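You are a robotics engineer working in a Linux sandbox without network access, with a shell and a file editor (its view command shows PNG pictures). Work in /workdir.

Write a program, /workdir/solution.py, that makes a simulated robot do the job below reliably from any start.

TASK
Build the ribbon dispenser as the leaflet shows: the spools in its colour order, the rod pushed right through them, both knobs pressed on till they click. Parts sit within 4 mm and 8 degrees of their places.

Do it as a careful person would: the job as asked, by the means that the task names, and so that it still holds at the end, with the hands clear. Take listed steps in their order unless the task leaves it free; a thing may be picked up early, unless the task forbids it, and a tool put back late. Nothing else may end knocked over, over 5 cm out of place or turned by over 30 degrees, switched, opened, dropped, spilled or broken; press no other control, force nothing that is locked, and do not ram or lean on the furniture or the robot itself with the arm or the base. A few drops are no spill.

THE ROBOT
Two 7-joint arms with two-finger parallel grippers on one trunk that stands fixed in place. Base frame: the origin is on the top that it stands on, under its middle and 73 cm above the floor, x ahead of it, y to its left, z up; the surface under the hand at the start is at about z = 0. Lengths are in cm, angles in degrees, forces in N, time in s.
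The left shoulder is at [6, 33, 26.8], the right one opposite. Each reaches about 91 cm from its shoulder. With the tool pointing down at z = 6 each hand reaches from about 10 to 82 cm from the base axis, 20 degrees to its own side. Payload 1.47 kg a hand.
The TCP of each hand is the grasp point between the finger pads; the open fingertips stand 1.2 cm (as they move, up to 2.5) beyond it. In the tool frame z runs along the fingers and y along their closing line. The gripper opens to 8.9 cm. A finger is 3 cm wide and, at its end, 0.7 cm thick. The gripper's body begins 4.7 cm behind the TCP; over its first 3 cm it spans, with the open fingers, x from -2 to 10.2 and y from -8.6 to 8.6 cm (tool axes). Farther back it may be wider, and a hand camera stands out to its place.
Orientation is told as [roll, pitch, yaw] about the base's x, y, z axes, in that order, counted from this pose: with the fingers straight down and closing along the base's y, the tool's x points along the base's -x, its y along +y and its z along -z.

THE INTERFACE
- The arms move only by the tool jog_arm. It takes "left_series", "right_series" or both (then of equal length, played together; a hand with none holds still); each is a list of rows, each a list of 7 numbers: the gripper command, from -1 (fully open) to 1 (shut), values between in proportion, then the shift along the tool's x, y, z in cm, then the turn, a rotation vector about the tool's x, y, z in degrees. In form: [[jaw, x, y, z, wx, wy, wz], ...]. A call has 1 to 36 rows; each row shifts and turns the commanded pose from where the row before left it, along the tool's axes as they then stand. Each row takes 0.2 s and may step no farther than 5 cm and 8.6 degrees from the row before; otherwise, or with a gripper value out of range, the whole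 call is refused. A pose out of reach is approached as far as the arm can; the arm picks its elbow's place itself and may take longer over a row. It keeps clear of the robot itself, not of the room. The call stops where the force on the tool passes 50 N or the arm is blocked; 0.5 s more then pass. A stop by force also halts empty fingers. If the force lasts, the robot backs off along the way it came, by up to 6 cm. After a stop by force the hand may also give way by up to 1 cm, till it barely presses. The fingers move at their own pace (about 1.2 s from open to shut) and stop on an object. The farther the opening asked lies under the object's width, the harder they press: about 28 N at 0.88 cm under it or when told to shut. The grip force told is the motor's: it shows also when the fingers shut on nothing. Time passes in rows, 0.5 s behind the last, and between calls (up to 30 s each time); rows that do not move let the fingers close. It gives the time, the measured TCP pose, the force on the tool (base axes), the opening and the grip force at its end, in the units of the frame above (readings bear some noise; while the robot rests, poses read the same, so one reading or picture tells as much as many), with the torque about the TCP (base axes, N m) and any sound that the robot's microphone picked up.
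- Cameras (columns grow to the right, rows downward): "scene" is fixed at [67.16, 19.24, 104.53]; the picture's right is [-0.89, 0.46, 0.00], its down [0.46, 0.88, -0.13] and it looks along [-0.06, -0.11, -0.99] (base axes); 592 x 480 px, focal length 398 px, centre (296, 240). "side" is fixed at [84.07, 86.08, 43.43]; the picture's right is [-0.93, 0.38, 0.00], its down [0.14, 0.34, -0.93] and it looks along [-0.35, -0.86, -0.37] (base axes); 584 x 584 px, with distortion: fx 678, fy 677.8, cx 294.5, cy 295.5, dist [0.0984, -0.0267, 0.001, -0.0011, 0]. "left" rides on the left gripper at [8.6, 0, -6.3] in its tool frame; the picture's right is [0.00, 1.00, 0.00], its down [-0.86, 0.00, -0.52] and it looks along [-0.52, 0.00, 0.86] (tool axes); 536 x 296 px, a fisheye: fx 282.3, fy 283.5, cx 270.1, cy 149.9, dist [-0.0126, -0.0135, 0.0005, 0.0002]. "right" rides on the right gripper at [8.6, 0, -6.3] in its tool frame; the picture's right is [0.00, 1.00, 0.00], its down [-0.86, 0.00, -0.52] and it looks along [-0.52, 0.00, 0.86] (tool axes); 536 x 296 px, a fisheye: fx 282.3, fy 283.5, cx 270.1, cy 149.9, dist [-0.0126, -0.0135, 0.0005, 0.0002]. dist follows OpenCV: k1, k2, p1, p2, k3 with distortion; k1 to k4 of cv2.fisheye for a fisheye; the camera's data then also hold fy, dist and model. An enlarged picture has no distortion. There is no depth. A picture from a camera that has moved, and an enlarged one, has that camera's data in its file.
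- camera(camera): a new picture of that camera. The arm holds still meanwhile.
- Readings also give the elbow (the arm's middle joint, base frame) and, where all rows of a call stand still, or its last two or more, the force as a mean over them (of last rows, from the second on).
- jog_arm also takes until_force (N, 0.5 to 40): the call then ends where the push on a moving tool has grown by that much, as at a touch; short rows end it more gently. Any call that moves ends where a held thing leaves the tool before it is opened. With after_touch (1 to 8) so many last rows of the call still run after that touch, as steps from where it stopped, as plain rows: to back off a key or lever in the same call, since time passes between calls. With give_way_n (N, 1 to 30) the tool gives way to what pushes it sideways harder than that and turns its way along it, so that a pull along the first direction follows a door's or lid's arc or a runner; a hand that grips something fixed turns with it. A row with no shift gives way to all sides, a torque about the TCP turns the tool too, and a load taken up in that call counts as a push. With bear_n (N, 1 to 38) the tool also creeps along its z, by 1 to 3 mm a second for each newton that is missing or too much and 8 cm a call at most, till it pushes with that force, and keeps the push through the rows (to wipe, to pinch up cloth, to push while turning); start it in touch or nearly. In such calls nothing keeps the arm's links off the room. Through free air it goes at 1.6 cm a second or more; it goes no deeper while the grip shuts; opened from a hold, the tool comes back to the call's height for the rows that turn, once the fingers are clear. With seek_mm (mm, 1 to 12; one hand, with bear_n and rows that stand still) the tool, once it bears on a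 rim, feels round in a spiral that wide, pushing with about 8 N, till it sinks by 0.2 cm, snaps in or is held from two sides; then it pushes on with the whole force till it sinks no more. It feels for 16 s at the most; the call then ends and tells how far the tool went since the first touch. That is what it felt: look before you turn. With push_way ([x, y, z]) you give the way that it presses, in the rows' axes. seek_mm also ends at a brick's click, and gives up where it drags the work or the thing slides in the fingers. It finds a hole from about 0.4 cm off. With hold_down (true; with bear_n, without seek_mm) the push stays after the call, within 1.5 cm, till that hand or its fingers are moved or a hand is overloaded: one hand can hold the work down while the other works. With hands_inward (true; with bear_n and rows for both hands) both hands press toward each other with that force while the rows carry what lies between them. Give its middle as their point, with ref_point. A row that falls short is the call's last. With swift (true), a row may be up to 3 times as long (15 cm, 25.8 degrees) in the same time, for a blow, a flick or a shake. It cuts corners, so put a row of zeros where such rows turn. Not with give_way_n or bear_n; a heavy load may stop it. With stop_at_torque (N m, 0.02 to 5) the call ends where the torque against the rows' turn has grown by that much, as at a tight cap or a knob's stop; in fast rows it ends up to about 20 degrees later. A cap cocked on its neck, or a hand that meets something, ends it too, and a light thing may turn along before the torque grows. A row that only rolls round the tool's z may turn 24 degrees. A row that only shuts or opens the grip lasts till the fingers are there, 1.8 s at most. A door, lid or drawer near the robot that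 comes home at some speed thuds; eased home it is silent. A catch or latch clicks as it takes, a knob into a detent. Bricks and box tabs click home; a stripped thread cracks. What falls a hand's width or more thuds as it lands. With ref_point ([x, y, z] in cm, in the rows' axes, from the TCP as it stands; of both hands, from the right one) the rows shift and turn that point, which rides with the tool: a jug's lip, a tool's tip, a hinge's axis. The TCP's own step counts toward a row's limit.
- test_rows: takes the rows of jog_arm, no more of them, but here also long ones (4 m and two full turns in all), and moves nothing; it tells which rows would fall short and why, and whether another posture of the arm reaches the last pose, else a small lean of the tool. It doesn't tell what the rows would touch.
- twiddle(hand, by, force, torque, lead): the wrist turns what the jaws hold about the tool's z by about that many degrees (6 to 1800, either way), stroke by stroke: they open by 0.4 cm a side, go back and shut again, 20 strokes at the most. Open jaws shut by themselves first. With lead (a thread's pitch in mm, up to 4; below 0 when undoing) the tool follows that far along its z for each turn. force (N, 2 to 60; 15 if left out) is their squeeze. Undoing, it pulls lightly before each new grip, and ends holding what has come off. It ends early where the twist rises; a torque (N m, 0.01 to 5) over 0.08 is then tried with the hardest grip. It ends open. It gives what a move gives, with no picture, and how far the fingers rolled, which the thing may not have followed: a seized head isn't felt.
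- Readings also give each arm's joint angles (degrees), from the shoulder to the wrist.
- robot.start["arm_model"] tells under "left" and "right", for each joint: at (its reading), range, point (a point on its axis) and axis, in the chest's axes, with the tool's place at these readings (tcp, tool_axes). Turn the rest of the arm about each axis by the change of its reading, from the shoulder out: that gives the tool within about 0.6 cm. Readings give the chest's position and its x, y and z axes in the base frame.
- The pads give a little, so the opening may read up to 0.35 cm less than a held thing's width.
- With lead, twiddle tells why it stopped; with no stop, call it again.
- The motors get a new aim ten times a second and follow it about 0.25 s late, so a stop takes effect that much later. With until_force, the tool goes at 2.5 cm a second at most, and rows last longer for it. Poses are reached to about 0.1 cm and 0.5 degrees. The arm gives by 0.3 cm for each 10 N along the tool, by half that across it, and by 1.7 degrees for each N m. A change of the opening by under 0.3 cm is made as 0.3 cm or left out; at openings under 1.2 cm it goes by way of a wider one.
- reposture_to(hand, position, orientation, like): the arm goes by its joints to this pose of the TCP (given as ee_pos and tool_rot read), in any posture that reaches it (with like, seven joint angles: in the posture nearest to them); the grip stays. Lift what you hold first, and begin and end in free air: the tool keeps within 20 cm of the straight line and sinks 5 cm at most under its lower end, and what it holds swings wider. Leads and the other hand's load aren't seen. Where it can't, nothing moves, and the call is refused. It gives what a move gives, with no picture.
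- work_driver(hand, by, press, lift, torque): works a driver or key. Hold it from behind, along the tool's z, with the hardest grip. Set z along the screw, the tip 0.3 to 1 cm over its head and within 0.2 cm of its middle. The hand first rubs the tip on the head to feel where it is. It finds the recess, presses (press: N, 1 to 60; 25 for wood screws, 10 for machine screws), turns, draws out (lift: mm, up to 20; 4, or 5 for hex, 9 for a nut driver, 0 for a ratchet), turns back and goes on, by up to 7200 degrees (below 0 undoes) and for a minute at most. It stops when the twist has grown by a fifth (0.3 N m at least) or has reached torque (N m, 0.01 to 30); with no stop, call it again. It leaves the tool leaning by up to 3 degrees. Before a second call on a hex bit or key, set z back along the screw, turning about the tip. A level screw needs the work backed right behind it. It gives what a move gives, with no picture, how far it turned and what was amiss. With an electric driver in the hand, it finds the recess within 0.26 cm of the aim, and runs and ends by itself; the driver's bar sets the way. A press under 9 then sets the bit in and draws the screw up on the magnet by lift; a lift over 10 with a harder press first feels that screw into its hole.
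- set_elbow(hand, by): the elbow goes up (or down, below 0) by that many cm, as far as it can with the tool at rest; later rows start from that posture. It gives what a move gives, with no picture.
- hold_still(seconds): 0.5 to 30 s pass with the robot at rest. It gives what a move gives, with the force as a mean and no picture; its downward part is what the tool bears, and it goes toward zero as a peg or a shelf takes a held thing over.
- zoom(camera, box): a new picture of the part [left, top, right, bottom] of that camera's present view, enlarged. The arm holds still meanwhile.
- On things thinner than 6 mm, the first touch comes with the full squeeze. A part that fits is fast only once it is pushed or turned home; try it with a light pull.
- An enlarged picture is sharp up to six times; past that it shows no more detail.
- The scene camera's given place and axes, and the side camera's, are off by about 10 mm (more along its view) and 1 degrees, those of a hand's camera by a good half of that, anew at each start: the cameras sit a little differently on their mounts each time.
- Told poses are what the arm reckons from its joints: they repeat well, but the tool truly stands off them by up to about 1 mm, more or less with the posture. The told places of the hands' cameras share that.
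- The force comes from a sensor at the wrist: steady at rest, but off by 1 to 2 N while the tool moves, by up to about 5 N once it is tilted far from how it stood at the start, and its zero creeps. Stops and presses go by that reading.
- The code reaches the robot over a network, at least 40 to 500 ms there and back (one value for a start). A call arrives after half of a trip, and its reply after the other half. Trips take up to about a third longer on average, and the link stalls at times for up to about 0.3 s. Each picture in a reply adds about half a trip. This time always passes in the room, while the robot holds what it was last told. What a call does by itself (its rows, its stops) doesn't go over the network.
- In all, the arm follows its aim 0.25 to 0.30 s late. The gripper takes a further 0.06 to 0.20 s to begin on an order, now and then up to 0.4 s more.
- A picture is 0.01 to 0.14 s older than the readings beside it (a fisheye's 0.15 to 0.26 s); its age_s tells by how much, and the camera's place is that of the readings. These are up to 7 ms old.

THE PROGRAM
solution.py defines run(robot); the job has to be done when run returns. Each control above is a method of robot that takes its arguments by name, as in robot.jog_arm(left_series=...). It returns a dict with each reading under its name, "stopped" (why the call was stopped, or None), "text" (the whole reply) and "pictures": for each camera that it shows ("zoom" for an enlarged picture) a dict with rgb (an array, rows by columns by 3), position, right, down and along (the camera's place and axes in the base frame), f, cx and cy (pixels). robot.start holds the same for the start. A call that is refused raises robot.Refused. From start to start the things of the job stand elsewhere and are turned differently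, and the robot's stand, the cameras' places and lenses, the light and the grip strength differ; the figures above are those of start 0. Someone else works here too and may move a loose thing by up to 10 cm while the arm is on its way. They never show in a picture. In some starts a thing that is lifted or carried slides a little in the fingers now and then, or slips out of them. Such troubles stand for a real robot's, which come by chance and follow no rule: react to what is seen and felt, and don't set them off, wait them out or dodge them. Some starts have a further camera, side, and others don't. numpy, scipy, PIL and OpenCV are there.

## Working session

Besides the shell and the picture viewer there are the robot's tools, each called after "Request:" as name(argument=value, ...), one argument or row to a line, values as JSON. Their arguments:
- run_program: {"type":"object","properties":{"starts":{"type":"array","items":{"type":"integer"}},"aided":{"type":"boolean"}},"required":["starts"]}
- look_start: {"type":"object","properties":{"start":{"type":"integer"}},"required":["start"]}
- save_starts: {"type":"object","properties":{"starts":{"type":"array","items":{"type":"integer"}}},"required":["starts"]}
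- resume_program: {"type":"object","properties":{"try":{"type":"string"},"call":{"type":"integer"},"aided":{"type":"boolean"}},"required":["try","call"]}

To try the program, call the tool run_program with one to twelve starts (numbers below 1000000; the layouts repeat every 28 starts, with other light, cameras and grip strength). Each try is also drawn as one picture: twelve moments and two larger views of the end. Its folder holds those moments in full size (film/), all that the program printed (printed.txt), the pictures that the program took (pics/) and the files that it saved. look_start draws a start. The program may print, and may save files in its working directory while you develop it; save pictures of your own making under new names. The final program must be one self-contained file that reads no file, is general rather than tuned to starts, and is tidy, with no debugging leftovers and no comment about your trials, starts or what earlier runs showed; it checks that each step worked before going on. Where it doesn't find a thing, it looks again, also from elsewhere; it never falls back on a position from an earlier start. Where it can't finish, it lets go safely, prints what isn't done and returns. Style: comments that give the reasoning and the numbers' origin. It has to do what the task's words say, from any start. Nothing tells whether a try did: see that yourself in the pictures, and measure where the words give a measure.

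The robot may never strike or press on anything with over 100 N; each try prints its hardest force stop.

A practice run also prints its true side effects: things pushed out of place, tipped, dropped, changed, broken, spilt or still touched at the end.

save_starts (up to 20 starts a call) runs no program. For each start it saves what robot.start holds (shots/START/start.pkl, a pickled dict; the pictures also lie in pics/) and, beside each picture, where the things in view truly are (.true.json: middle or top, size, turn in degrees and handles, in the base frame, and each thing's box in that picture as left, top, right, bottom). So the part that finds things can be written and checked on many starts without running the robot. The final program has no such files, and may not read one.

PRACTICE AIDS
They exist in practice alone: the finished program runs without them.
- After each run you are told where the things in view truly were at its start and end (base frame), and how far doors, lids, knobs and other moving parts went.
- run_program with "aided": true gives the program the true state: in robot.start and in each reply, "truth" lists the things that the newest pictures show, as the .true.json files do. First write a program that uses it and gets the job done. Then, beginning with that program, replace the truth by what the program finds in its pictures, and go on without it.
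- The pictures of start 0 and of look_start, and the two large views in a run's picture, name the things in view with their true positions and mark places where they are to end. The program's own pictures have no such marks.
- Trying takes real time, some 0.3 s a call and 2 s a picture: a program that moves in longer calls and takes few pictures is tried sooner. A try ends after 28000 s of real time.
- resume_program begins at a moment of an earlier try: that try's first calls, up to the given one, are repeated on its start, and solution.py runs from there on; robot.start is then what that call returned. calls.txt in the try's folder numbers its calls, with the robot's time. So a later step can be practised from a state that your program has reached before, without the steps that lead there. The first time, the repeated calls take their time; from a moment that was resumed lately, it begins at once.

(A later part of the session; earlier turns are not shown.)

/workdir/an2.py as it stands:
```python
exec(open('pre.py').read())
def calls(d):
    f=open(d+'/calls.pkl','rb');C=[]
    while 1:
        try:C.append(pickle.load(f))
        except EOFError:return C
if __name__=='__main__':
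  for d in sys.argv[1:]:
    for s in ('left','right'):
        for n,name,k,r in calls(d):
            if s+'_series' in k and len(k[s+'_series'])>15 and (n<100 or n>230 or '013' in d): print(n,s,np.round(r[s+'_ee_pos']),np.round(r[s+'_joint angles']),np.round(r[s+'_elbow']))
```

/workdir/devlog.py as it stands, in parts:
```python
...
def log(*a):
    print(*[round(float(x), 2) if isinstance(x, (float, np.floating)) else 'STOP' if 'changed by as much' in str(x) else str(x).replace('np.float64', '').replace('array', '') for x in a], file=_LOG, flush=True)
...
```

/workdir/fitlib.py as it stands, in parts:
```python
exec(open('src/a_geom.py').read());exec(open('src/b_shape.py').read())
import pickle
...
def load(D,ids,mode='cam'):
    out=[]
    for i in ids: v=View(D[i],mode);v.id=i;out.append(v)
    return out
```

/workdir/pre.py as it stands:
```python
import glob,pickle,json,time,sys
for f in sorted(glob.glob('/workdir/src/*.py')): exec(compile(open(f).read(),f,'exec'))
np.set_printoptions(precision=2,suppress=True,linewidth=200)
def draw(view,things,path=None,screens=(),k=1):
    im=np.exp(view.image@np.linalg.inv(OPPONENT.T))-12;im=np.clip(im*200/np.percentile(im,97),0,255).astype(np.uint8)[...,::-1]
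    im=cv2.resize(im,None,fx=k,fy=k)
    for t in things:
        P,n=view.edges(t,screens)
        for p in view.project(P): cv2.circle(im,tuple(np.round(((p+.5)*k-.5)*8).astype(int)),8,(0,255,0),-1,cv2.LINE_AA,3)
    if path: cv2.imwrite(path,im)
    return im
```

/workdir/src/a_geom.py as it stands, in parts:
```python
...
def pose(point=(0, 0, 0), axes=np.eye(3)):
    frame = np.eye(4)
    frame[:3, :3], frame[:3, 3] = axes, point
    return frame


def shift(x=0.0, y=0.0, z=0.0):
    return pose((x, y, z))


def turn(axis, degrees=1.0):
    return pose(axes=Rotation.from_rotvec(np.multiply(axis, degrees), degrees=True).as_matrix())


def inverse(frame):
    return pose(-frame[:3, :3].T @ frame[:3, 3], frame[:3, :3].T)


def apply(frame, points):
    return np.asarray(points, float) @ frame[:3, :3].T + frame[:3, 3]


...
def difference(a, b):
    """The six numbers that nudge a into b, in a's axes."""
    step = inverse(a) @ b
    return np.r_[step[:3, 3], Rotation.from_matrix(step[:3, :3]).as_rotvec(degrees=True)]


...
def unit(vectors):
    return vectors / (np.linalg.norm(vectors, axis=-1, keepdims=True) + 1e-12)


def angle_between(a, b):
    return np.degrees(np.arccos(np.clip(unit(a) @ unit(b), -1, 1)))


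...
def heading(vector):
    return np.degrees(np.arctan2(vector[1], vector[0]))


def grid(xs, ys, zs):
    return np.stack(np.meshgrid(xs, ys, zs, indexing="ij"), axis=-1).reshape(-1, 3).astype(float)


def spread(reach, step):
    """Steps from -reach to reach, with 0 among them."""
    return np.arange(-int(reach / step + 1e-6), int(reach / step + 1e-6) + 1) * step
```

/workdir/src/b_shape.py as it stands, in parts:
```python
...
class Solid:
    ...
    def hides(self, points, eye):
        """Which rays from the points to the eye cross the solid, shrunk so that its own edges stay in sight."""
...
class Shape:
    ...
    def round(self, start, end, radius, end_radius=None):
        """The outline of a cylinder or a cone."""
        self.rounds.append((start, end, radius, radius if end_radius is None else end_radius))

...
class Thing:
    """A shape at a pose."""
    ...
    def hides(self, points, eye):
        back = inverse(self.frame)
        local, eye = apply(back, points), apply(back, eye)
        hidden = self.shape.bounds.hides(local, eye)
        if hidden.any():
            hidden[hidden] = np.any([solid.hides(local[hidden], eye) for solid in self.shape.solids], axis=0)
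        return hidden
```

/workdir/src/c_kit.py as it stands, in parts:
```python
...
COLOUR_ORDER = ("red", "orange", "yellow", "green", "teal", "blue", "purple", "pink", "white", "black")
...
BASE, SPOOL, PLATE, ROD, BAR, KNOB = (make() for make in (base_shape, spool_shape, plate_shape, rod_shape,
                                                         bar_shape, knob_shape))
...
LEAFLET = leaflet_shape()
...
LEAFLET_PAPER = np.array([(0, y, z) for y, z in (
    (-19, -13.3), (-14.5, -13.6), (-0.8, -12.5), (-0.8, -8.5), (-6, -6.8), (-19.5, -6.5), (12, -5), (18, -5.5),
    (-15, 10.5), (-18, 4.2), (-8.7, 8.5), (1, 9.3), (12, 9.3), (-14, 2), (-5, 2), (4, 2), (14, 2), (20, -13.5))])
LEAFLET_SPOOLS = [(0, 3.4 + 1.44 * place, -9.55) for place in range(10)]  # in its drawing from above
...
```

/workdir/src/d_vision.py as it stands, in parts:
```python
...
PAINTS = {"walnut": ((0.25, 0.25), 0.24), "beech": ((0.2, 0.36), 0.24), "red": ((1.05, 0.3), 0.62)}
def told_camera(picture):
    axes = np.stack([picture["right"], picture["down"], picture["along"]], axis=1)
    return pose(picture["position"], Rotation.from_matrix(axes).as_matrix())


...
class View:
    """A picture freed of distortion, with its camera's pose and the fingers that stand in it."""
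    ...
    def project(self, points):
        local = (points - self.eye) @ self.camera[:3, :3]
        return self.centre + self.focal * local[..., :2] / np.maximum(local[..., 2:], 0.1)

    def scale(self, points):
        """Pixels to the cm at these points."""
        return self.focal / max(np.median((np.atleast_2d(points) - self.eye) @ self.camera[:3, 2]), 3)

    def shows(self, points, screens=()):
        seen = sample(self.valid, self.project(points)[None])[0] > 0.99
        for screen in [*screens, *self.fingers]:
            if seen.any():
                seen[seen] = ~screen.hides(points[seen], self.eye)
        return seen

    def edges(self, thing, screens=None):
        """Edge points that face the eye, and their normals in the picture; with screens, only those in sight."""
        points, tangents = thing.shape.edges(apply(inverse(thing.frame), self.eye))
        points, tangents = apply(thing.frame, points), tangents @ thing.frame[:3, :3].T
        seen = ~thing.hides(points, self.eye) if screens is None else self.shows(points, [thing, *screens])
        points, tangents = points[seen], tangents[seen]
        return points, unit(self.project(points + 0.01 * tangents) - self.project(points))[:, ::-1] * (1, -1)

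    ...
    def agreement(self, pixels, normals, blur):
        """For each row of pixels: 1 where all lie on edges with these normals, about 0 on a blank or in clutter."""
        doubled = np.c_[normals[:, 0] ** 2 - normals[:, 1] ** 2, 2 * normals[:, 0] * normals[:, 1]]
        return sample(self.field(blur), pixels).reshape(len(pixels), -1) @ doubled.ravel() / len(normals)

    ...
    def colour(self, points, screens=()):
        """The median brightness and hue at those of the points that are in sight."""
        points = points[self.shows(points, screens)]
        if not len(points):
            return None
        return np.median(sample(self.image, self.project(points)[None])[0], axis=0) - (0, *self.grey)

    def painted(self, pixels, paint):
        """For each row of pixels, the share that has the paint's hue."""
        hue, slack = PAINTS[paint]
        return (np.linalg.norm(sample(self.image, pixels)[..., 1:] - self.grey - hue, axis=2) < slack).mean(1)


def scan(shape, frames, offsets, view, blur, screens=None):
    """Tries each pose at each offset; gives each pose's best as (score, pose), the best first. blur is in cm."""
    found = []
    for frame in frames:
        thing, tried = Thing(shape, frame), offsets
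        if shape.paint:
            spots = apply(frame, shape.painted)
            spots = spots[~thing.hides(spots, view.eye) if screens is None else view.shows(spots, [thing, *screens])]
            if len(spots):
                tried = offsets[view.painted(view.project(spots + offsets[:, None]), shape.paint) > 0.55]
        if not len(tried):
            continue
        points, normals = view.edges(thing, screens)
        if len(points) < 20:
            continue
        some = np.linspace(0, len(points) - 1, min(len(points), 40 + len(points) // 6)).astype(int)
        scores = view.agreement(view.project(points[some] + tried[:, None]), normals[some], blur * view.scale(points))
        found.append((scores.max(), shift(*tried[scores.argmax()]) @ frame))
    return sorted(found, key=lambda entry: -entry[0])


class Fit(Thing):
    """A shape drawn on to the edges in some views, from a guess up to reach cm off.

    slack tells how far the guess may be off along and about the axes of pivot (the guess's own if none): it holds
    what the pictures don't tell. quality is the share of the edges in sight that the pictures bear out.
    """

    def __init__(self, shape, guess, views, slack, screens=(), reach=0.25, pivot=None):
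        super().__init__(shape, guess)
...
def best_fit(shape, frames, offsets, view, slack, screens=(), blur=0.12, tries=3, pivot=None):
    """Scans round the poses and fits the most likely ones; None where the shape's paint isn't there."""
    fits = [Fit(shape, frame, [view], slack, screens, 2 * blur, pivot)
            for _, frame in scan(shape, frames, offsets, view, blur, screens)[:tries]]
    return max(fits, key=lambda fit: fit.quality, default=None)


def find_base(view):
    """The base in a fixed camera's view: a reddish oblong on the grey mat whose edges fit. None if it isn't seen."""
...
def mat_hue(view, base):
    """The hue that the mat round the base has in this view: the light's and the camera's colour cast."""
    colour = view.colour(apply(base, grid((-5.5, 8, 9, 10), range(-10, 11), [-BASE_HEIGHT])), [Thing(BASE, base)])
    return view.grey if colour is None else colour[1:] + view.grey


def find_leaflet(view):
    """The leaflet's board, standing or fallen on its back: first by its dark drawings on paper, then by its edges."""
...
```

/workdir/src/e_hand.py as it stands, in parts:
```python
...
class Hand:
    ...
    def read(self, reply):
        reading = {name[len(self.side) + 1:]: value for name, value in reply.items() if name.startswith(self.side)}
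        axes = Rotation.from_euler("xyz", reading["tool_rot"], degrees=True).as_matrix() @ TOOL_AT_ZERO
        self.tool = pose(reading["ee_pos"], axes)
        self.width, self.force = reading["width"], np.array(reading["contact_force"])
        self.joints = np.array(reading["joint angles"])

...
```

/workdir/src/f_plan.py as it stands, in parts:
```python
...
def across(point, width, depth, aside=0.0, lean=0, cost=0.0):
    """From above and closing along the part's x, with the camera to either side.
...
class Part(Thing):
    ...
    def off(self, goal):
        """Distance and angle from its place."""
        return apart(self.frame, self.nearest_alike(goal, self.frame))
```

View /workdir/v/m.png

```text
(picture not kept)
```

```bash
cd /workdir
python3 - <<'E'
exec(open('/workdir/an2.py').read().split("if __name__")[0])
for n,name,k,r in calls('runs/014_start3'):
    if n in range(103,110) : print(n,r['t'],r['right_ee_pos'],r['right_tool_rot'],r['right_joint angles'],r['right_elbow'])
E
grep -h leaflet runs/014_start{3,10}/log.txt; grep -h "^plan" runs/014_start3/log.txt | cut -c1-120 | head -12; sed -n '/== plate/,/== rod/p' runs/014_start15/log.txt | grep measure | cut -c1-150
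echo; python3 - <<'E'
import glob,re,numpy as np
for d in sorted(glob.glob('/workdir/runs/014*')):
    out=[];nh=0;q=[];bq=[];pr=[]
    for l in open(d+'/log.txt'):
        if l.startswith('=='): name=l.split()[1];k=0
        if l.startswith(' load') and name!='rod':
            v=np.array(re.search(r'\[(.*?)\]',l).group(1).split(),float);q.append(float(l.split()[1]));k+=1
            if abs(v[:3]).max()>.15 or abs(v[3:]).max()>1.5 or k>1: out.append((name,k,q[-1],v[[0,2,4]].tolist()))
        if l.startswith(' base'): bq.append(l.split()[1].strip('(,'))
        if l.startswith(' press '): pr.append(name)
    print(d[-7:],min(q),out,'press',pr,'base',sorted(bq)[:3],sorted(bq)[-1])
E
sed -n '/== bar/,$p' runs/014_start5/log.txt | cut -c1-130 | sed -n '3,42p' | grep -v -E "^ (at|grip)"
```

```text
103 217.2 [75.95, -23.28, 10.44] [0.0, 0.1, 135.0] [-5.1, 63.4, 32.6, 45.0, -29.7, 77.5, 62.9] [34.29, -32.7, 36.0]
104 218.6 [75.95, -23.3, 10.45] [0.0, 0.2, 135.0] [-5.1, 63.3, 32.6, 45.2, -29.7, 77.3, 62.9] [34.29, -32.7, 36.0]
106 222.2 [75.94, -23.37, 5.49] [-0.2, -0.2, 135.0] [-5.9, 65.9, 31.4, 48.8, -29.9, 71.4, 63.5] [34.7, -33.2, 34.69]
107 224.1 [75.99, -23.33, 5.6] [-0.3, -0.2, 135.0] [-5.9, 65.9, 31.5, 48.8, -29.8, 71.4, 63.5] [34.7, -33.2, 34.69]
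108 226.1 [76.0, -23.33, 8.03] [-0.2, -0.2, 135.0] [-5.4, 64.4, 31.5, 47.1, -29.0, 74.3, 62.9] [34.49, -32.9, 35.38]
109 230.4 [52.26, -22.46, 13.04] [0.0, -0.3, 134.9] [-35.7, 12.5, 50.0, 123.9, -12.4, 48.8, 67.0] [16.2, -35.39, 54.7]
leaflet [ 39.65 -44.04  14.78] 0.89
leaflet [ 38.94 -41.59  14.83] 0.86
plan red right 10.81 (([-10.61, -10.61,   0.  ]), (-50.61448283707102)) (([-10.6 , -10.61,   0.  ]), (-49.61241367474838
plan orange right 6.68 (([ 0., -0.,  0.]), (-93.06366965423821)) (([ 0., -0.,  0.]), (-51.19952283245914)) 18240 4
plan green right 6.55 (([ 0., -0.,  0.]), (-83.65432012207228)) (([ 0., -0.,  0.]), (-54.763841029476694)) 19244 2
plan teal right 7.62 (([ 0., -0.,  0.]), (-52.95924878103378)) (([ 0., -0.,  0.]), (-57.88610192248504)) 8892 4
plan blue left 4.62 (([ 0., -0.,  0.]), (-15.378195443880657)) (([ 0., -0.,  0.]), (5.365627150842897)) 22440 4
plan pink left 4.95 (([ 0., -0.,  0.]), (-13.578447834101581)) (([ 0., -0.,  0.]), (5.684289572926531)) 25216 2
plan black left 5.68 (([ 0., -0.,  0.]), (-11.279975057760481)) (([ 0., -0.,  0.]), (6.121873054780167)) 27372 2
plan plate right 7.18 (([ 0., -0.,  0.]), (-42.0895778682557)) (([ 0., -0.,  0.]), (-74.65871644464447)) 32 4
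plan rod left 2.73 (([ 0., -0.,  0.]), (-6.443743728718431)) (([ 0., -0.,  0.]), (6.639152588777449)) 2518 2
plan bar right 6.96 (([ 0., -0.,  0.]), (-64.68622242584232)) (([ 0., -0.,  0.]), (-58.42116452539075)) 4 2
plan knob left 4.05 (([ 0., -0.,  0.]), (74.38426242947057)) (([ 0., -0.,  0.]), (76.18959087704337)) 861 2
measure plate (0.13, ([ 43.71, -42.9 ,   4.87]), ([-0.29, -0.9 ,  0.27, -0.01,  0.  ,  0.34]))
measure plate (0.77, ([ 43.91, -36.09,   4.58]), ([-0.09, -0.09, -0.02, -0.11,  0.01, -0.07]))
measure plate (0.73, ([40.98,  0.72,  4.76]), ([-0.02, -0.11, -0.03, -0.09, -0.01, -0.07]))

_start1 0.68 [] press [] base ['0.43', '0.67', '0.73'] None
start10 0.66 [('green', 2, 0.87, [0.0, -0.0, -0.08])] press ['green'] base ['0.62', '0.68', '0.72'] 0.85
start11 0.68 [] press ['plate'] base ['0.62', '0.73', '0.75'] 0.83
start15 0.75 [('white', 1, 0.81, [0.18, 0.14, -0.17])] press [] base ['0.68', '0.73', '0.73'] 0.82
_start3 0.7 [('bar', 2, 0.89, [0.0, -0.02, -0.07]), ('bar', 3, 0.89, [0.0, -0.09, -0.32]), ('bar', 4, 0.89, [-0.0, 0.01, -0.28])] press ['plate', 'bar', 'bar', 'bar', 'knob'] base ['0.45', '0.65', '0.66'] 0.81
_start5 0.71 [('purple', 1, 0.89, [-0.03, -0.43, 0.19]), ('white', 1, 0.8, [-0.05, -0.53, 0.1]), ('plate', 1, 0.71, [-0.03, 0.81, 0.28]), ('bar', 2, 0.9, [0.0, -0.02, -0.04]), ('bar', 3, 0.8, [0.05, -0.07, -1.78])] press ['bar', 'bar', 'bar', 'knob', 'knob'] base ['0.35', '0.45', '0.57'] None
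_start6 0.77 [('green', 2, 0.84, [-0.0, 0.0, 0.05])] press ['green', 'plate'] base ['0.52', '0.56', '0.57'] None
_start7 0.7 [] press ['blue'] base ['0.39', '0.74', '0.76'] 0.82
_start8 0.74 [('white', 1, 0.85, [-0.04, -0.59, 0.22]), ('plate', 1, 0.8, [-0.01, 0.39, 1.16])] press ['plate'] base ['0.75', '0.77', '0.78'] 0.88
_start9 0.59 [('pink', 2, 0.79, [0.0, -0.0, -0.12])] press ['pink'] base ['0.51', '0.57', '0.62'] 0.82
measure bar (0.97, ([59.97,  7.97,  1.63]), ([-0.03, -0.03,  0.03, -0.15, -0.16, -0.05]))
 load 0.9 [-0.   -0.01 -0.04 -0.    0.3   0.04] 1.61 [-0.1  1.4 -0.8]
 base (0.74, 142, ([ 0.13, -0.07,  0.  ,  0.  ,  0.  , -0.  ]))
 hover [ 0.04 -0.11 -0.08  0.05  0.15 -0.46]
 down [-0.   -0.07 -1.91  0.05  0.25 -0.46] [-0.2  1.  -0.6]
  pressed [46.56  4.43  8.12] [-2.3  3.4  8.7]
  eased [46.53  4.45  8.12] [ 0.  -0.3  2.3]
 press [ 0.05 -0.14 -1.91  0.16  0.45 -0.46] [ 0.  -0.3  2.3]
 load 0.9 [ 0.   -0.   -0.02 -0.   -0.04  0.03] 1.61 [-0.5  0.7 -0.8]
 base (0.71, 143, ([ 0.11, -0.08,  0.  , -0.  , -0.  , -0.  ]))
 hover [-0.03  0.03  0.03 -0.04  0.    0.07]
 down [ 0.02  0.04 -0.72  0.06 -0.8   0.17] [-0.1 -0.3 -1. ]
  pressed [46.39  4.46  6.83] [-3.8  2.6  9.3]
  eased [46.38  4.48  6.83] [-0.4 -0.2  1.7]
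 press [ 0.02 -0.01 -0.64  0.06 -0.4   0.27] [-0.4 -0.2  1.7]
 load 0.8 [ 0.05 -0.   -0.07 -0.   -1.78 -0.12] 1.61 [-0.1  0.9 -0.7]
 base (0.35, 130, ([ 0.16,  0.16, -0.  , -0.  , -0.  ,  0.01]))
 hover [ 0.06 -0.01 -0.89  0.06  0.03 -0.15]
 down [ 0.03  0.07 -0.75 -0.04  0.23 -0.25] [-0.1  0.3 -0.9]
  pressed [46.33  4.76  6.11] [-3.9  1.9 10.7]
  eased [46.32  4.77  6.1 ] [-0.5  0.4  0.3]
 press [-0.01  0.02  0.02  0.06  0.03 -0.35] [-0.5  0.4  0.3]
measure bar (0.94, ([46.3 ,  8.09,  4.14]), ([ 0.02,  0.12, -0.  , -0.03,  0.  ,  0.2 ]))
 OFF bar ((0.12129456433207514), (0.19862635853022947)) [ 0.02  0.12 -0.  ]
== knob call 343 t 665.4 wall 1129.31 {'camera': 6, 'jog_arm': 949, 'reposture_to': 6, 'zoom': 69, 'hold_still': 73} 69
plan knob left 4.0 (([ 0., -0.,  0.]), (34.09917512425949)) (([ 0., -0.,  0.]), (41.471268890515205)) 441 2
measure knob (0.9, ([47.96, 29.92,  1.08]), ([-0.04, -0.08, -0.02, -0.01, -0.01, -0.  ]))
 load 0.78 [ 0.03 -0.03 -0.06  0.01 -0.01  0.  ] 1.77 [ 0.1  0.8 -0.6]
 base None
 hover [ 0.06  0.02  0.04  0.09 -0.01  0.28]
 down [ 0.02 -0.03 -0.75  0.09 -0.01  0.28] [-0.1  0.8 -0.6]
   #356 jog_arm heard: snap
  pressed [46.5  -2.54  7.12] [-11.4  13.7  36.1]
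  eased [46.41 -2.47  7.13] [-0.5  2.1  2.7]
 press [ 0.11 -0.08  0.32  0.09  0.09  0.28] [-0.5  2.1  2.7]
measure knob (0.89, ([46.23, -2.43,  4.65]), ([-0.08,  0.07,  0.01, -0.01, -0.01, -0.01]))
```

```bash
cd /workdir
python3 - <<'E'
s=open('src/d_vision.py').read()
a=s.index("def scan("); b=s.index("class Fit(")
s=s[:a]+'''def scan(shape, frames, offsets, view, blur, screens=None, paint=None, peaks=1):
    """Tries each pose at each offset; gives each pose's best as (score, pose), the best first. blur is in cm."""
    found, paint = [], paint or shape.paint
    for frame in frames:
        thing, tried = Thing(shape, frame), offsets
        if paint:
            spots = apply(frame, shape.painted)
            spots = spots[~thing.hides(spots, view.eye) if screens is None else view.shows(spots, [thing, *screens])]
            if len(spots) > 2:
                tried = offsets[view.painted(view.project(some_of(spots, 9) + offsets[:, None]), paint) > 0.55]
        if not len(tried):
            continue
        points, normals = view.edges(thing, screens)
        if len(points) < 20:
            continue
        points, normals = (some_of(values, 40 + len(points) // 6) for values in (points, normals))
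        scores = view.agreement(view.project(points + tried[:, None]), normals, blur * view.scale(points))
        for _ in range(peaks):
            best = tried[scores.argmax()]
            found.append((scores.max(), shift(*best) @ frame))
            scores[np.linalg.norm(tried - best, axis=1) < 1.5] = -1
    return sorted((entry for entry in found if entry[0] > 0), key=lambda entry: -entry[0])


'''+s[b:]
s=s.replace('''        hue, slack = PAINTS[paint]
''','''        hue, slack = PAINTS[paint]
''')
s+='''


def mosaic(whole, zooms, factor):
    """A camera's picture, larger by the factor, with the enlarged ones set into it."""
    def lens(picture):
        return np.array([[picture["f"], 0, picture["cx"] - 0.5], [0, picture["f"], picture["cy"] - 0.5], [0, 0, 1]])

    large = {name: factor * whole[name] for name in ("f", "cx", "cy")}
    large["rgb"] = cv2.resize(whole["rgb"], None, fx=factor, fy=factor)
    for zoom in zooms:
        cv2.warpAffine(zoom["rgb"], (lens(large) @ np.linalg.inv(lens(zoom)))[:2], large["rgb"].shape[1::-1],
                       large["rgb"], borderMode=cv2.BORDER_TRANSPARENT)
    return large
'''
open('src/d_vision.py','w').write(s)
s=open('src/a_geom.py').read()
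s+='''

def some_of(values, count):
    return values[np.linspace(0, len(values) - 1, min(len(values), count)).astype(int)]
'''
open('src/a_geom.py','w').write(s)
E
cat > off.py <<'E'
exec(open('/workdir/pre.py').read())
def log(*a): print(*a)
def loadpic(j):
    p=json.load(open(j)); p['rgb']=np.ascontiguousarray(cv2.imread(j[:-4]+'png')[...,::-1]); return p
def scene_of(d,group=0):
    js=sorted(glob.glob(d+'/pics/*.json'),key=lambda j:int(j.split('/')[-1].split('_')[0])); js=[j for j in js if 'true' not in j]
    whole=loadpic([j for j in js if 'scene' in j][1]); groups=[];last=-9
    for j in js:
        if 'zoom' in j and json.load(open(j))['position']==whole['position']:
            n=int(j.split('/')[-1].split('_')[0])
            if n>last+1: groups.append([])
            groups[-1].append(j);last=n
    return whole,[loadpic(j) for j in groups[group]]
def true_base(s):
    T=json.load(open(f'/workdir/shots/{s%28}/pics/000_scene.true.json'))['things']
    bar=[t for t in T if 'bar' in t['name']][0]
    return shift(*bar['centre'][:2],3.3)@turn(Z,bar['yaw']-90)@shift(-19),T
E
cat > t2.py <<'E'
exec(open('off.py').read())
cols={};ims=[]
for d in sorted(glob.glob('runs/014*'))+['runs/011_start2','runs/011_start4']:
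    s=int(d.split('start')[1]); whole,z=scene_of(d); B,T=true_base(s)
    v0=View(whole,told_camera(whole)); b0=find_base(v0)
    v=View(mosaic(whole,z,3),told_camera(whole),grey=v0.grey); v.grey=mat_hue(v,b0.frame)
    ray=unit(b0.point-v.eye)
    fit=best_fit(BASE,[shift(*ray*k)@b0.frame@turn(Z,a) for k in spread(4,1) for a in spread(1,.5)],grid(spread(.6,.1),spread(.6,.1),[0]),v,(1,1,2,1,1,1),blur=.1)
    v.camera=B@inverse(fit.frame)@v.camera; v0.camera=v.camera
    L=find_leaflet(v0); L2=Fit(LEAFLET,L.frame,[v],(1,1,1,.5,.5,2),reach=.4,pivot=pose(L.point))
    print(s,round(fit.quality,2),difference(B,fit.frame),'L',round(L2.quality,2),L2.point,round(heading(L2.frame[:3,0]),1),round(angle_between(L2.frame[:3,2],Z),1),'corner',apply(L2.frame,(0,21,14.85)))
    mat=v.colour(apply(B,grid((-5.5,8,9,10),range(-10,11),[-2.2])),[Thing(BASE,B)])
    for t in T:
        f=pose(t['centre'])@turn(Z,t['yaw']-90);n=t['name']
        sh,n=(SPOOL,n.split()[0]) if 'spool' in n else (PLATE,'plate') if 'plate' in n else (BAR,'bar') if 'bar' in n else (KNOB,'knob') if 'knob' in n else (ROD,'rod')
        if sh is KNOB:f=f@shift(z=-.9)
        if sh is ROD:f=f@shift(y=12.75)
        P=sh.painted if sh is not SPOOL else sh.painted[abs(sh.painted[:,1])<.5]
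        P=apply(f,P); P=P[P[:,2]>4.5] if sh is SPOOL else P
        c=v.colour(P,[Thing(sh,f)])
        if c is not None: cols.setdefault(n,[]).append(c-mat)
    cols.setdefault('base',[]).append(v.colour(apply(B,BASE.painted))-mat)
    paper=v.colour(apply(L2.frame,LEAFLET_PAPER))
    for n,p in zip(COLOUR_ORDER,LEAFLET_SPOOLS): cols.setdefault('L'+n,[]).append(v.colour(apply(L2.frame,p+grid([0],(-.15,0,.15),(-.8,-.4,0,.4,.8))))-paper)
    if s in(3,10): 
        im=draw(v,[L2,Thing(BASE,B)]);c=v.project(L2.point).astype(int);ims.append(cv2.getRectSubPix(im,(760,700),tuple(map(float,c))))
for n,c in cols.items(): c=np.array(c);print(n,c.mean(0),c.min(0),c.max(0))
cv2.imwrite('v/m.png',np.hstack(ims))
E
python3 t2.py
```

```text
1 0.79 [ 0.34 -2.02 -1.36 -0.21  0.08  0.32] L 0.83 [22.56 -5.37 13.46] -1.3 30.9 corner [15.49 15.89 26.09]
10 0.83 [ 0.9   0.55  1.58  0.28 -0.03 -0.76] L 0.78 [ 39.   -42.72  13.35] 31.8 30.1 corner [ 21.62 -28.83  26.24]
11 0.83 [ 1.3   0.68 -0.21 -0.14  0.07 -1.58] L 0.82 [21.1  -0.52 13.41] 4.9 31.0 corner [11.67 19.74 26.15]
15 0.8 [ 1.84  0.03  1.78  0.14 -0.19  1.06] L 0.84 [20.36 -4.36 13.42] 6.6 30.9 corner [10.35 15.59 26.21]
3 0.8 [ 1.81 -1.    1.34 -0.05 -0.05 -0.49] L 0.88 [ 37.86 -44.73  13.56] 47.0 30.6 corner [ 17.36 -35.91  26.34]
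5 0.85 [-1.41 -1.12  1.16 -0.34  0.23 -0.22] L 0.88 [20.58  2.   13.56] -5.2 29.5 corner [15.27 23.66 26.36]
6 0.84 [ 1.18  1.75 -0.63  0.38 -0.34  0.19] L 0.89 [20.97  2.66 13.4 ] -0.5 30.1 corner [13.66 23.67 26.31]
7 0.83 [ 0.23  0.57  0.44  0.3  -0.25  0.86] L 0.8 [20.72 -1.89 13.51] -1.9 30.6 corner [13.85 19.35 26.29]
8 0.82 [ 0.56  0.11  1.07  0.17 -0.02  0.06] L 0.81 [20.58  0.76 13.82] -1.3 31.4 corner [13.29 21.88 26.57]
9 0.81 [ 0.92  0.17 -1.61 -0.21 -0.45 -1.15] L 0.8 [19.78  4.71 13.87] -3.5 30.6 corner [13.47 26.07 26.74]
2 0.83 [ 1.54 -0.82 -1.8  -0.55 -0.74 -0.72] L 0.85 [21.8  -1.3  13.37] -1.1 30.1 corner [14.78 19.87 26.19]
4 0.81 [ 0.91 -1.23  0.08 -0.77  0.52 -0.28] L 0.69 [19.94  4.79 13.24] -5.1 30.3 corner [14.25 26.27 26.19]
plate [-0.18  0.23  0.46] [-0.39  0.19  0.38] [0.2  0.32 0.61]
red [-0.12  1.06  0.29] [-0.39  0.93  0.25] [0.1  1.21 0.35]
orange [0.07 0.52 0.79] [-0.12  0.46  0.7 ] [0.29 0.55 0.87]
yellow [0.17 0.12 1.11] [-0.09  0.1   0.78] [0.39 0.14 1.22]
green [-0.09 -0.56  0.09] [-0.3  -0.62  0.07] [ 0.14 -0.5   0.14]
teal [ 0.04 -0.96 -0.54] [-0.22 -1.12 -0.65] [ 0.26 -0.85 -0.46]
blue [-0.04 -0.35 -0.81] [-0.24 -0.41 -0.87] [ 0.35 -0.29 -0.72]
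purple [-0.05  0.38 -0.52] [-0.24  0.34 -0.59] [ 0.17  0.42 -0.46]
pink [ 0.48  0.41 -0.06] [ 0.28  0.36 -0.08] [ 0.76  0.44 -0.02]
white [ 0.68 -0.03 -0.06] [ 0.45 -0.05 -0.08] [ 0.94 -0.01 -0.01]
black [-0.53 -0.02 -0.1 ] [-0.75 -0.03 -0.12] [-0.26 -0.   -0.04]
rod [-0.13  0.71  0.24] [-0.33  0.59  0.19] [0.2  0.88 0.32]
bar [0.27 0.16 0.33] [0.1  0.14 0.28] [0.49 0.18 0.37]
knob [-0.27  0.77  0.26] [-0.4   0.61  0.23] [-0.    0.9   0.31]
base [-0.13  0.2   0.19] [-0.21  0.17  0.14] [-0.06  0.24  0.26]
Lred [-0.98  1.08  0.37] [-1.03  1.05  0.35] [-0.94  1.1   0.39]
Lorange [-0.78  0.63  0.91] [-0.83  0.6   0.89] [-0.75  0.64  0.92]
Lyellow [-0.63  0.16  1.21] [-0.68  0.14  1.18] [-0.59  0.18  1.22]
Lgreen [-1.   -0.58  0.16] [-1.03 -0.6   0.15] [-0.97 -0.56  0.18]
Lteal [-0.85 -0.92 -0.47] [-0.88 -0.96 -0.48] [-0.82 -0.9  -0.45]
Lblue [-0.92 -0.33 -0.77] [-0.96 -0.35 -0.79] [-0.88 -0.31 -0.76]
Lpurple [-0.85  0.38 -0.47] [-0.88  0.37 -0.48] [-0.82  0.4  -0.45]
Lpink [-0.38  0.51  0.04] [-0.42  0.48  0.03] [-0.34  0.52  0.06]
Lwhite [-0.12  0.    0.03] [-0.16 -0.01  0.02] [-0.08  0.01  0.05]
Lblack [-1.36 -0.02 -0.07] [-1.39 -0.05 -0.08] [-1.32  0.   -0.05]
```

View /workdir/v/m.png

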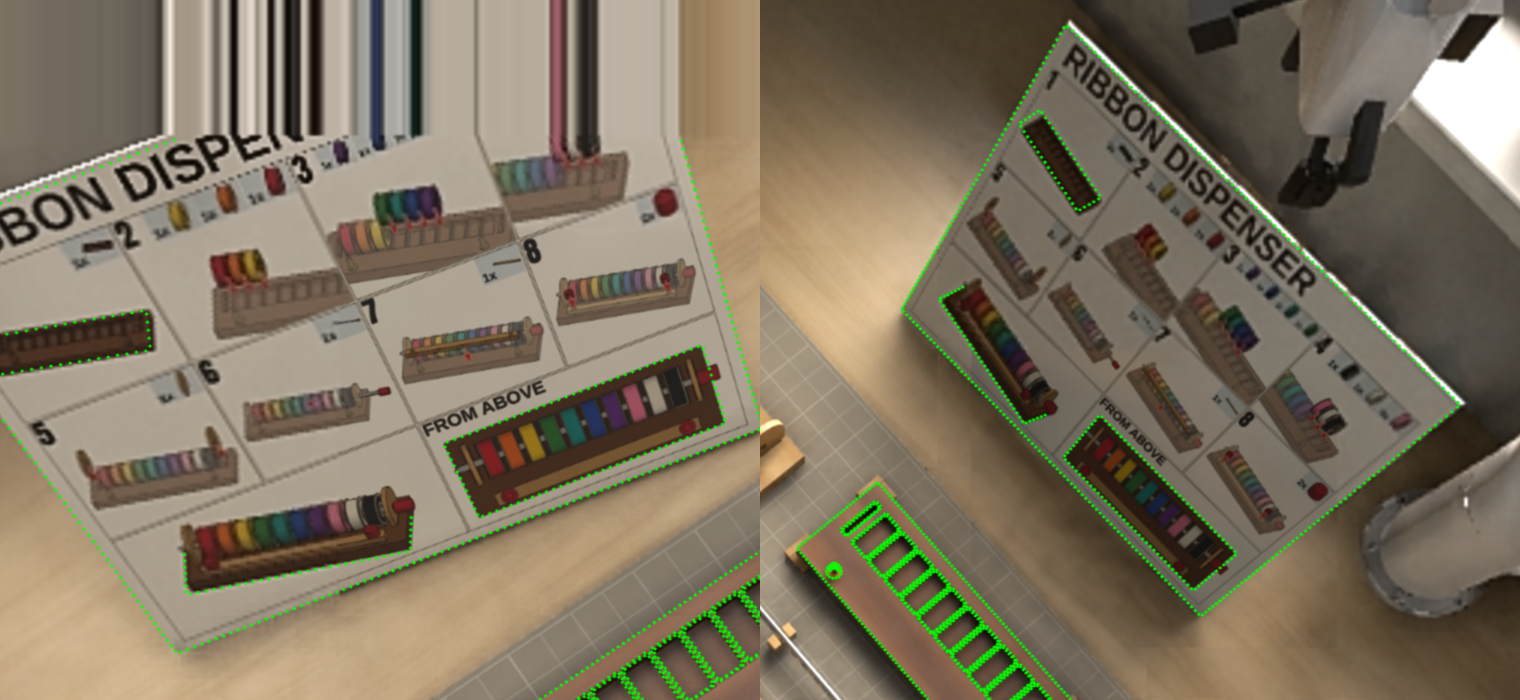

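```bash
cd /workdir
cat > t3.py <<'E'
exec(open('off.py').read()); exec(open('an2.py').read().split("if __name__")[0])
for s in (26,54,17,45,73):
    st=pickle.load(open(f'shots/{s}/start.pkl','rb'));p=st['pictures']['scene'];v=View(p,told_camera(p));b=find_base(v);B,T=true_base(s)
    v.camera=B@inverse(b.frame)@v.camera;L=find_leaflet(v)
    if L: print(s,round(L.quality,2),L.point,round(heading(L.frame[:3,1])-90),apply(L.frame,[(0,21,14.85),(0,21,-14.85)]).round(1).tolist())
m=pickle.load(open('shots/3/start.pkl','rb'))['arm_model']['right']
def fk(q):
    F=shift(z=26.79);P=[];A=[]
    for a,p,ax,qq in zip(m['at'],m['point'],m['axis'],q):
        P.append(apply(F,p));A.append(F[:3,:3]@ax);F=F@pose(p)@turn(unit(np.array(ax)),qq-a)@pose(-np.array(p))
    return np.array(P),np.array(A),F@pose(m['tcp'],np.array(m['tool_axes']).T)
edge3=np.array([17.36,-35.91,26.34])+np.arange(-1,30,.5)[:,None]*[np.sin(np.radians(47)),-np.cos(np.radians(47)),0]
edge10=np.array([21.62,-28.83,26.24])+np.arange(-1,30,.5)[:,None]*[np.sin(np.radians(31.8)),-np.cos(np.radians(31.8)),0]
def clear(q,e):
    P,A,_=fk(q);return np.linalg.norm(np.cross(e-P[1],A[2]),axis=1).min()
for q in ([-5.9, 65.9, 31.4, 48.8, -29.9, 71.4, 63.5],[-5.4, 64.4, 31.5, 47.1, -29.0, 74.3, 62.9],[-5.1, 63.4, 32.6, 45.0, -29.7, 77.5, 62.9]): print('contact',clear(q,edge3),fk(q)[2][:3,3],fk(q)[1][2])
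for d,e in (('runs/014_start3',edge3),('runs/014_start10',edge10)):
    print(d,sorted((round(float(clear(r['right_joint angles'],e)),2),n) for n,_,_,r in calls(d))[:8])
def ik(tool,q3):
    f=lambda x:np.r_[x[:2],q3,x[2:]]
    r=least_squares(lambda x:difference(tool,fk(f(x))[2])*[1,1,1,.3,.3,.3],[0,60,50,0,90,50]);return (f(r.x) if r.cost<1e-4 else None)
S=shift(88.2,-35.4,4)@turn(Z,45)
for lean,spin in ((30,0),(45,0),(30,12),(40,12),(50,12),(35,20),(45,20)):
    tool=S@turn(Y,-spin)@across((0,0,0),5,.7,0,-lean)[0].tool
    out=[]
    for q3 in (-90,-45,0,45,90):
        q=ik(tool,q3); out.append(None if q is None else (int(q[0]),int(q[1]),int(q[3]),round(float(clear(q,edge3)),1),round(float(clear(q,edge10)),1)))
    print(lean,spin,tool[:3,2],out)
E
python3 t3.py
```

```text
26 0.78 [ 44.7  -45.57  13.25] 51 [[23.7, -38.0, 26.1], [33.1, -26.6, 0.3]]
54 0.77 [ 44.72 -45.52  13.18] 51 [[23.7, -38.0, 26.0], [33.1, -26.5, 0.3]]
17 0.88 [ 54.05 -51.86  11.  ] 2 [[42.7, -31.2, 0.7], [64.0, -30.5, 21.4]]
45 0.91 [ 52.48 -50.28   9.71] 2 [[41.2, -29.7, -0.7], [62.4, -28.9, 20.1]]
73 0.87 [ 52.63 -50.11  11.03] 2 [[41.2, -29.5, 0.6], [62.6, -28.7, 21.2]]
contact 4.950434881758794 [ 75.98 -23.42   5.49] [ 0.91 -0.09  0.41]
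contact 5.212716018111912 [ 75.98 -23.31   8.04] [ 0.9  -0.08  0.43]
contact 5.38419294321215 [ 75.96 -23.34  10.46] [ 0.89 -0.08  0.45]
runs/014_start3 [(4.95, 106), (4.95, 107), (5.21, 108), (5.38, 103), (5.4, 104), (7.39, 50), (7.41, 51), (7.61, 52)]
runs/014_start10 [(9.01, 52), (9.12, 53), (9.55, 54), (9.76, 116), (9.79, 115), (9.95, 191), (9.95, 192), (10.18, 117)]
30 0 [ 0.35 -0.35 -0.87] [None, None, None, None, None]
45 0 [ 0.5  -0.5  -0.71] [(30, 97, 43, 7.3, 3.6), (23, 79, 47, 6.6, 3.8), (5, 72, 44, 4.8, 5.6), (-9, 79, 42, 2.5, 4.4), (-16, 94, 45, 0.7, 1.5)]
30 12 [ 0.48 -0.23 -0.85] [(26, 94, 44, 6.8, 2.4), (20, 76, 47, 6.3, 4.2), (0, 68, 49, 4.9, 6.9), (-16, 76, 45, 3.1, 5.7), (-22, 92, 45, 0.4, 0.8)]
40 12 [ 0.57 -0.34 -0.75] [(34, 98, 53, 7.9, 4.7), (25, 75, 58, 7.1, 4.9), (1, 66, 56, 5.3, 7.6), (-17, 74, 53, 3.5, 6.7), (-27, 95, 56, 1.3, 2.1)]
50 12 [ 0.64 -0.45 -0.63] [(38, 102, 58, 8.4, 6.1), (27, 75, 64, 7.4, 5.3), (2, 65, 58, 5.4, 7.5), (-17, 73, 58, 3.6, 6.8), (-28, 98, 62, 2.4, 3.7)]
35 20 [ 0.6  -0.21 -0.77] [(34, 97, 58, 7.9, 4.8), (25, 74, 60, 7.2, 5.1), (-1, 63, 62, 5.5, 8.3), (-22, 73, 58, 4.1, 7.6), (-32, 95, 60, 2.3, 2.9)]
45 20 [ 0.67 -0.33 -0.66] [(39, 102, 61, 8.5, 6.2), (28, 75, 66, 7.5, 5.3), (0, 63, 62, 5.5, 8.2), (-22, 72, 61, 4.1, 7.8), (-33, 98, 66, 3.3, 4.5)]
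```

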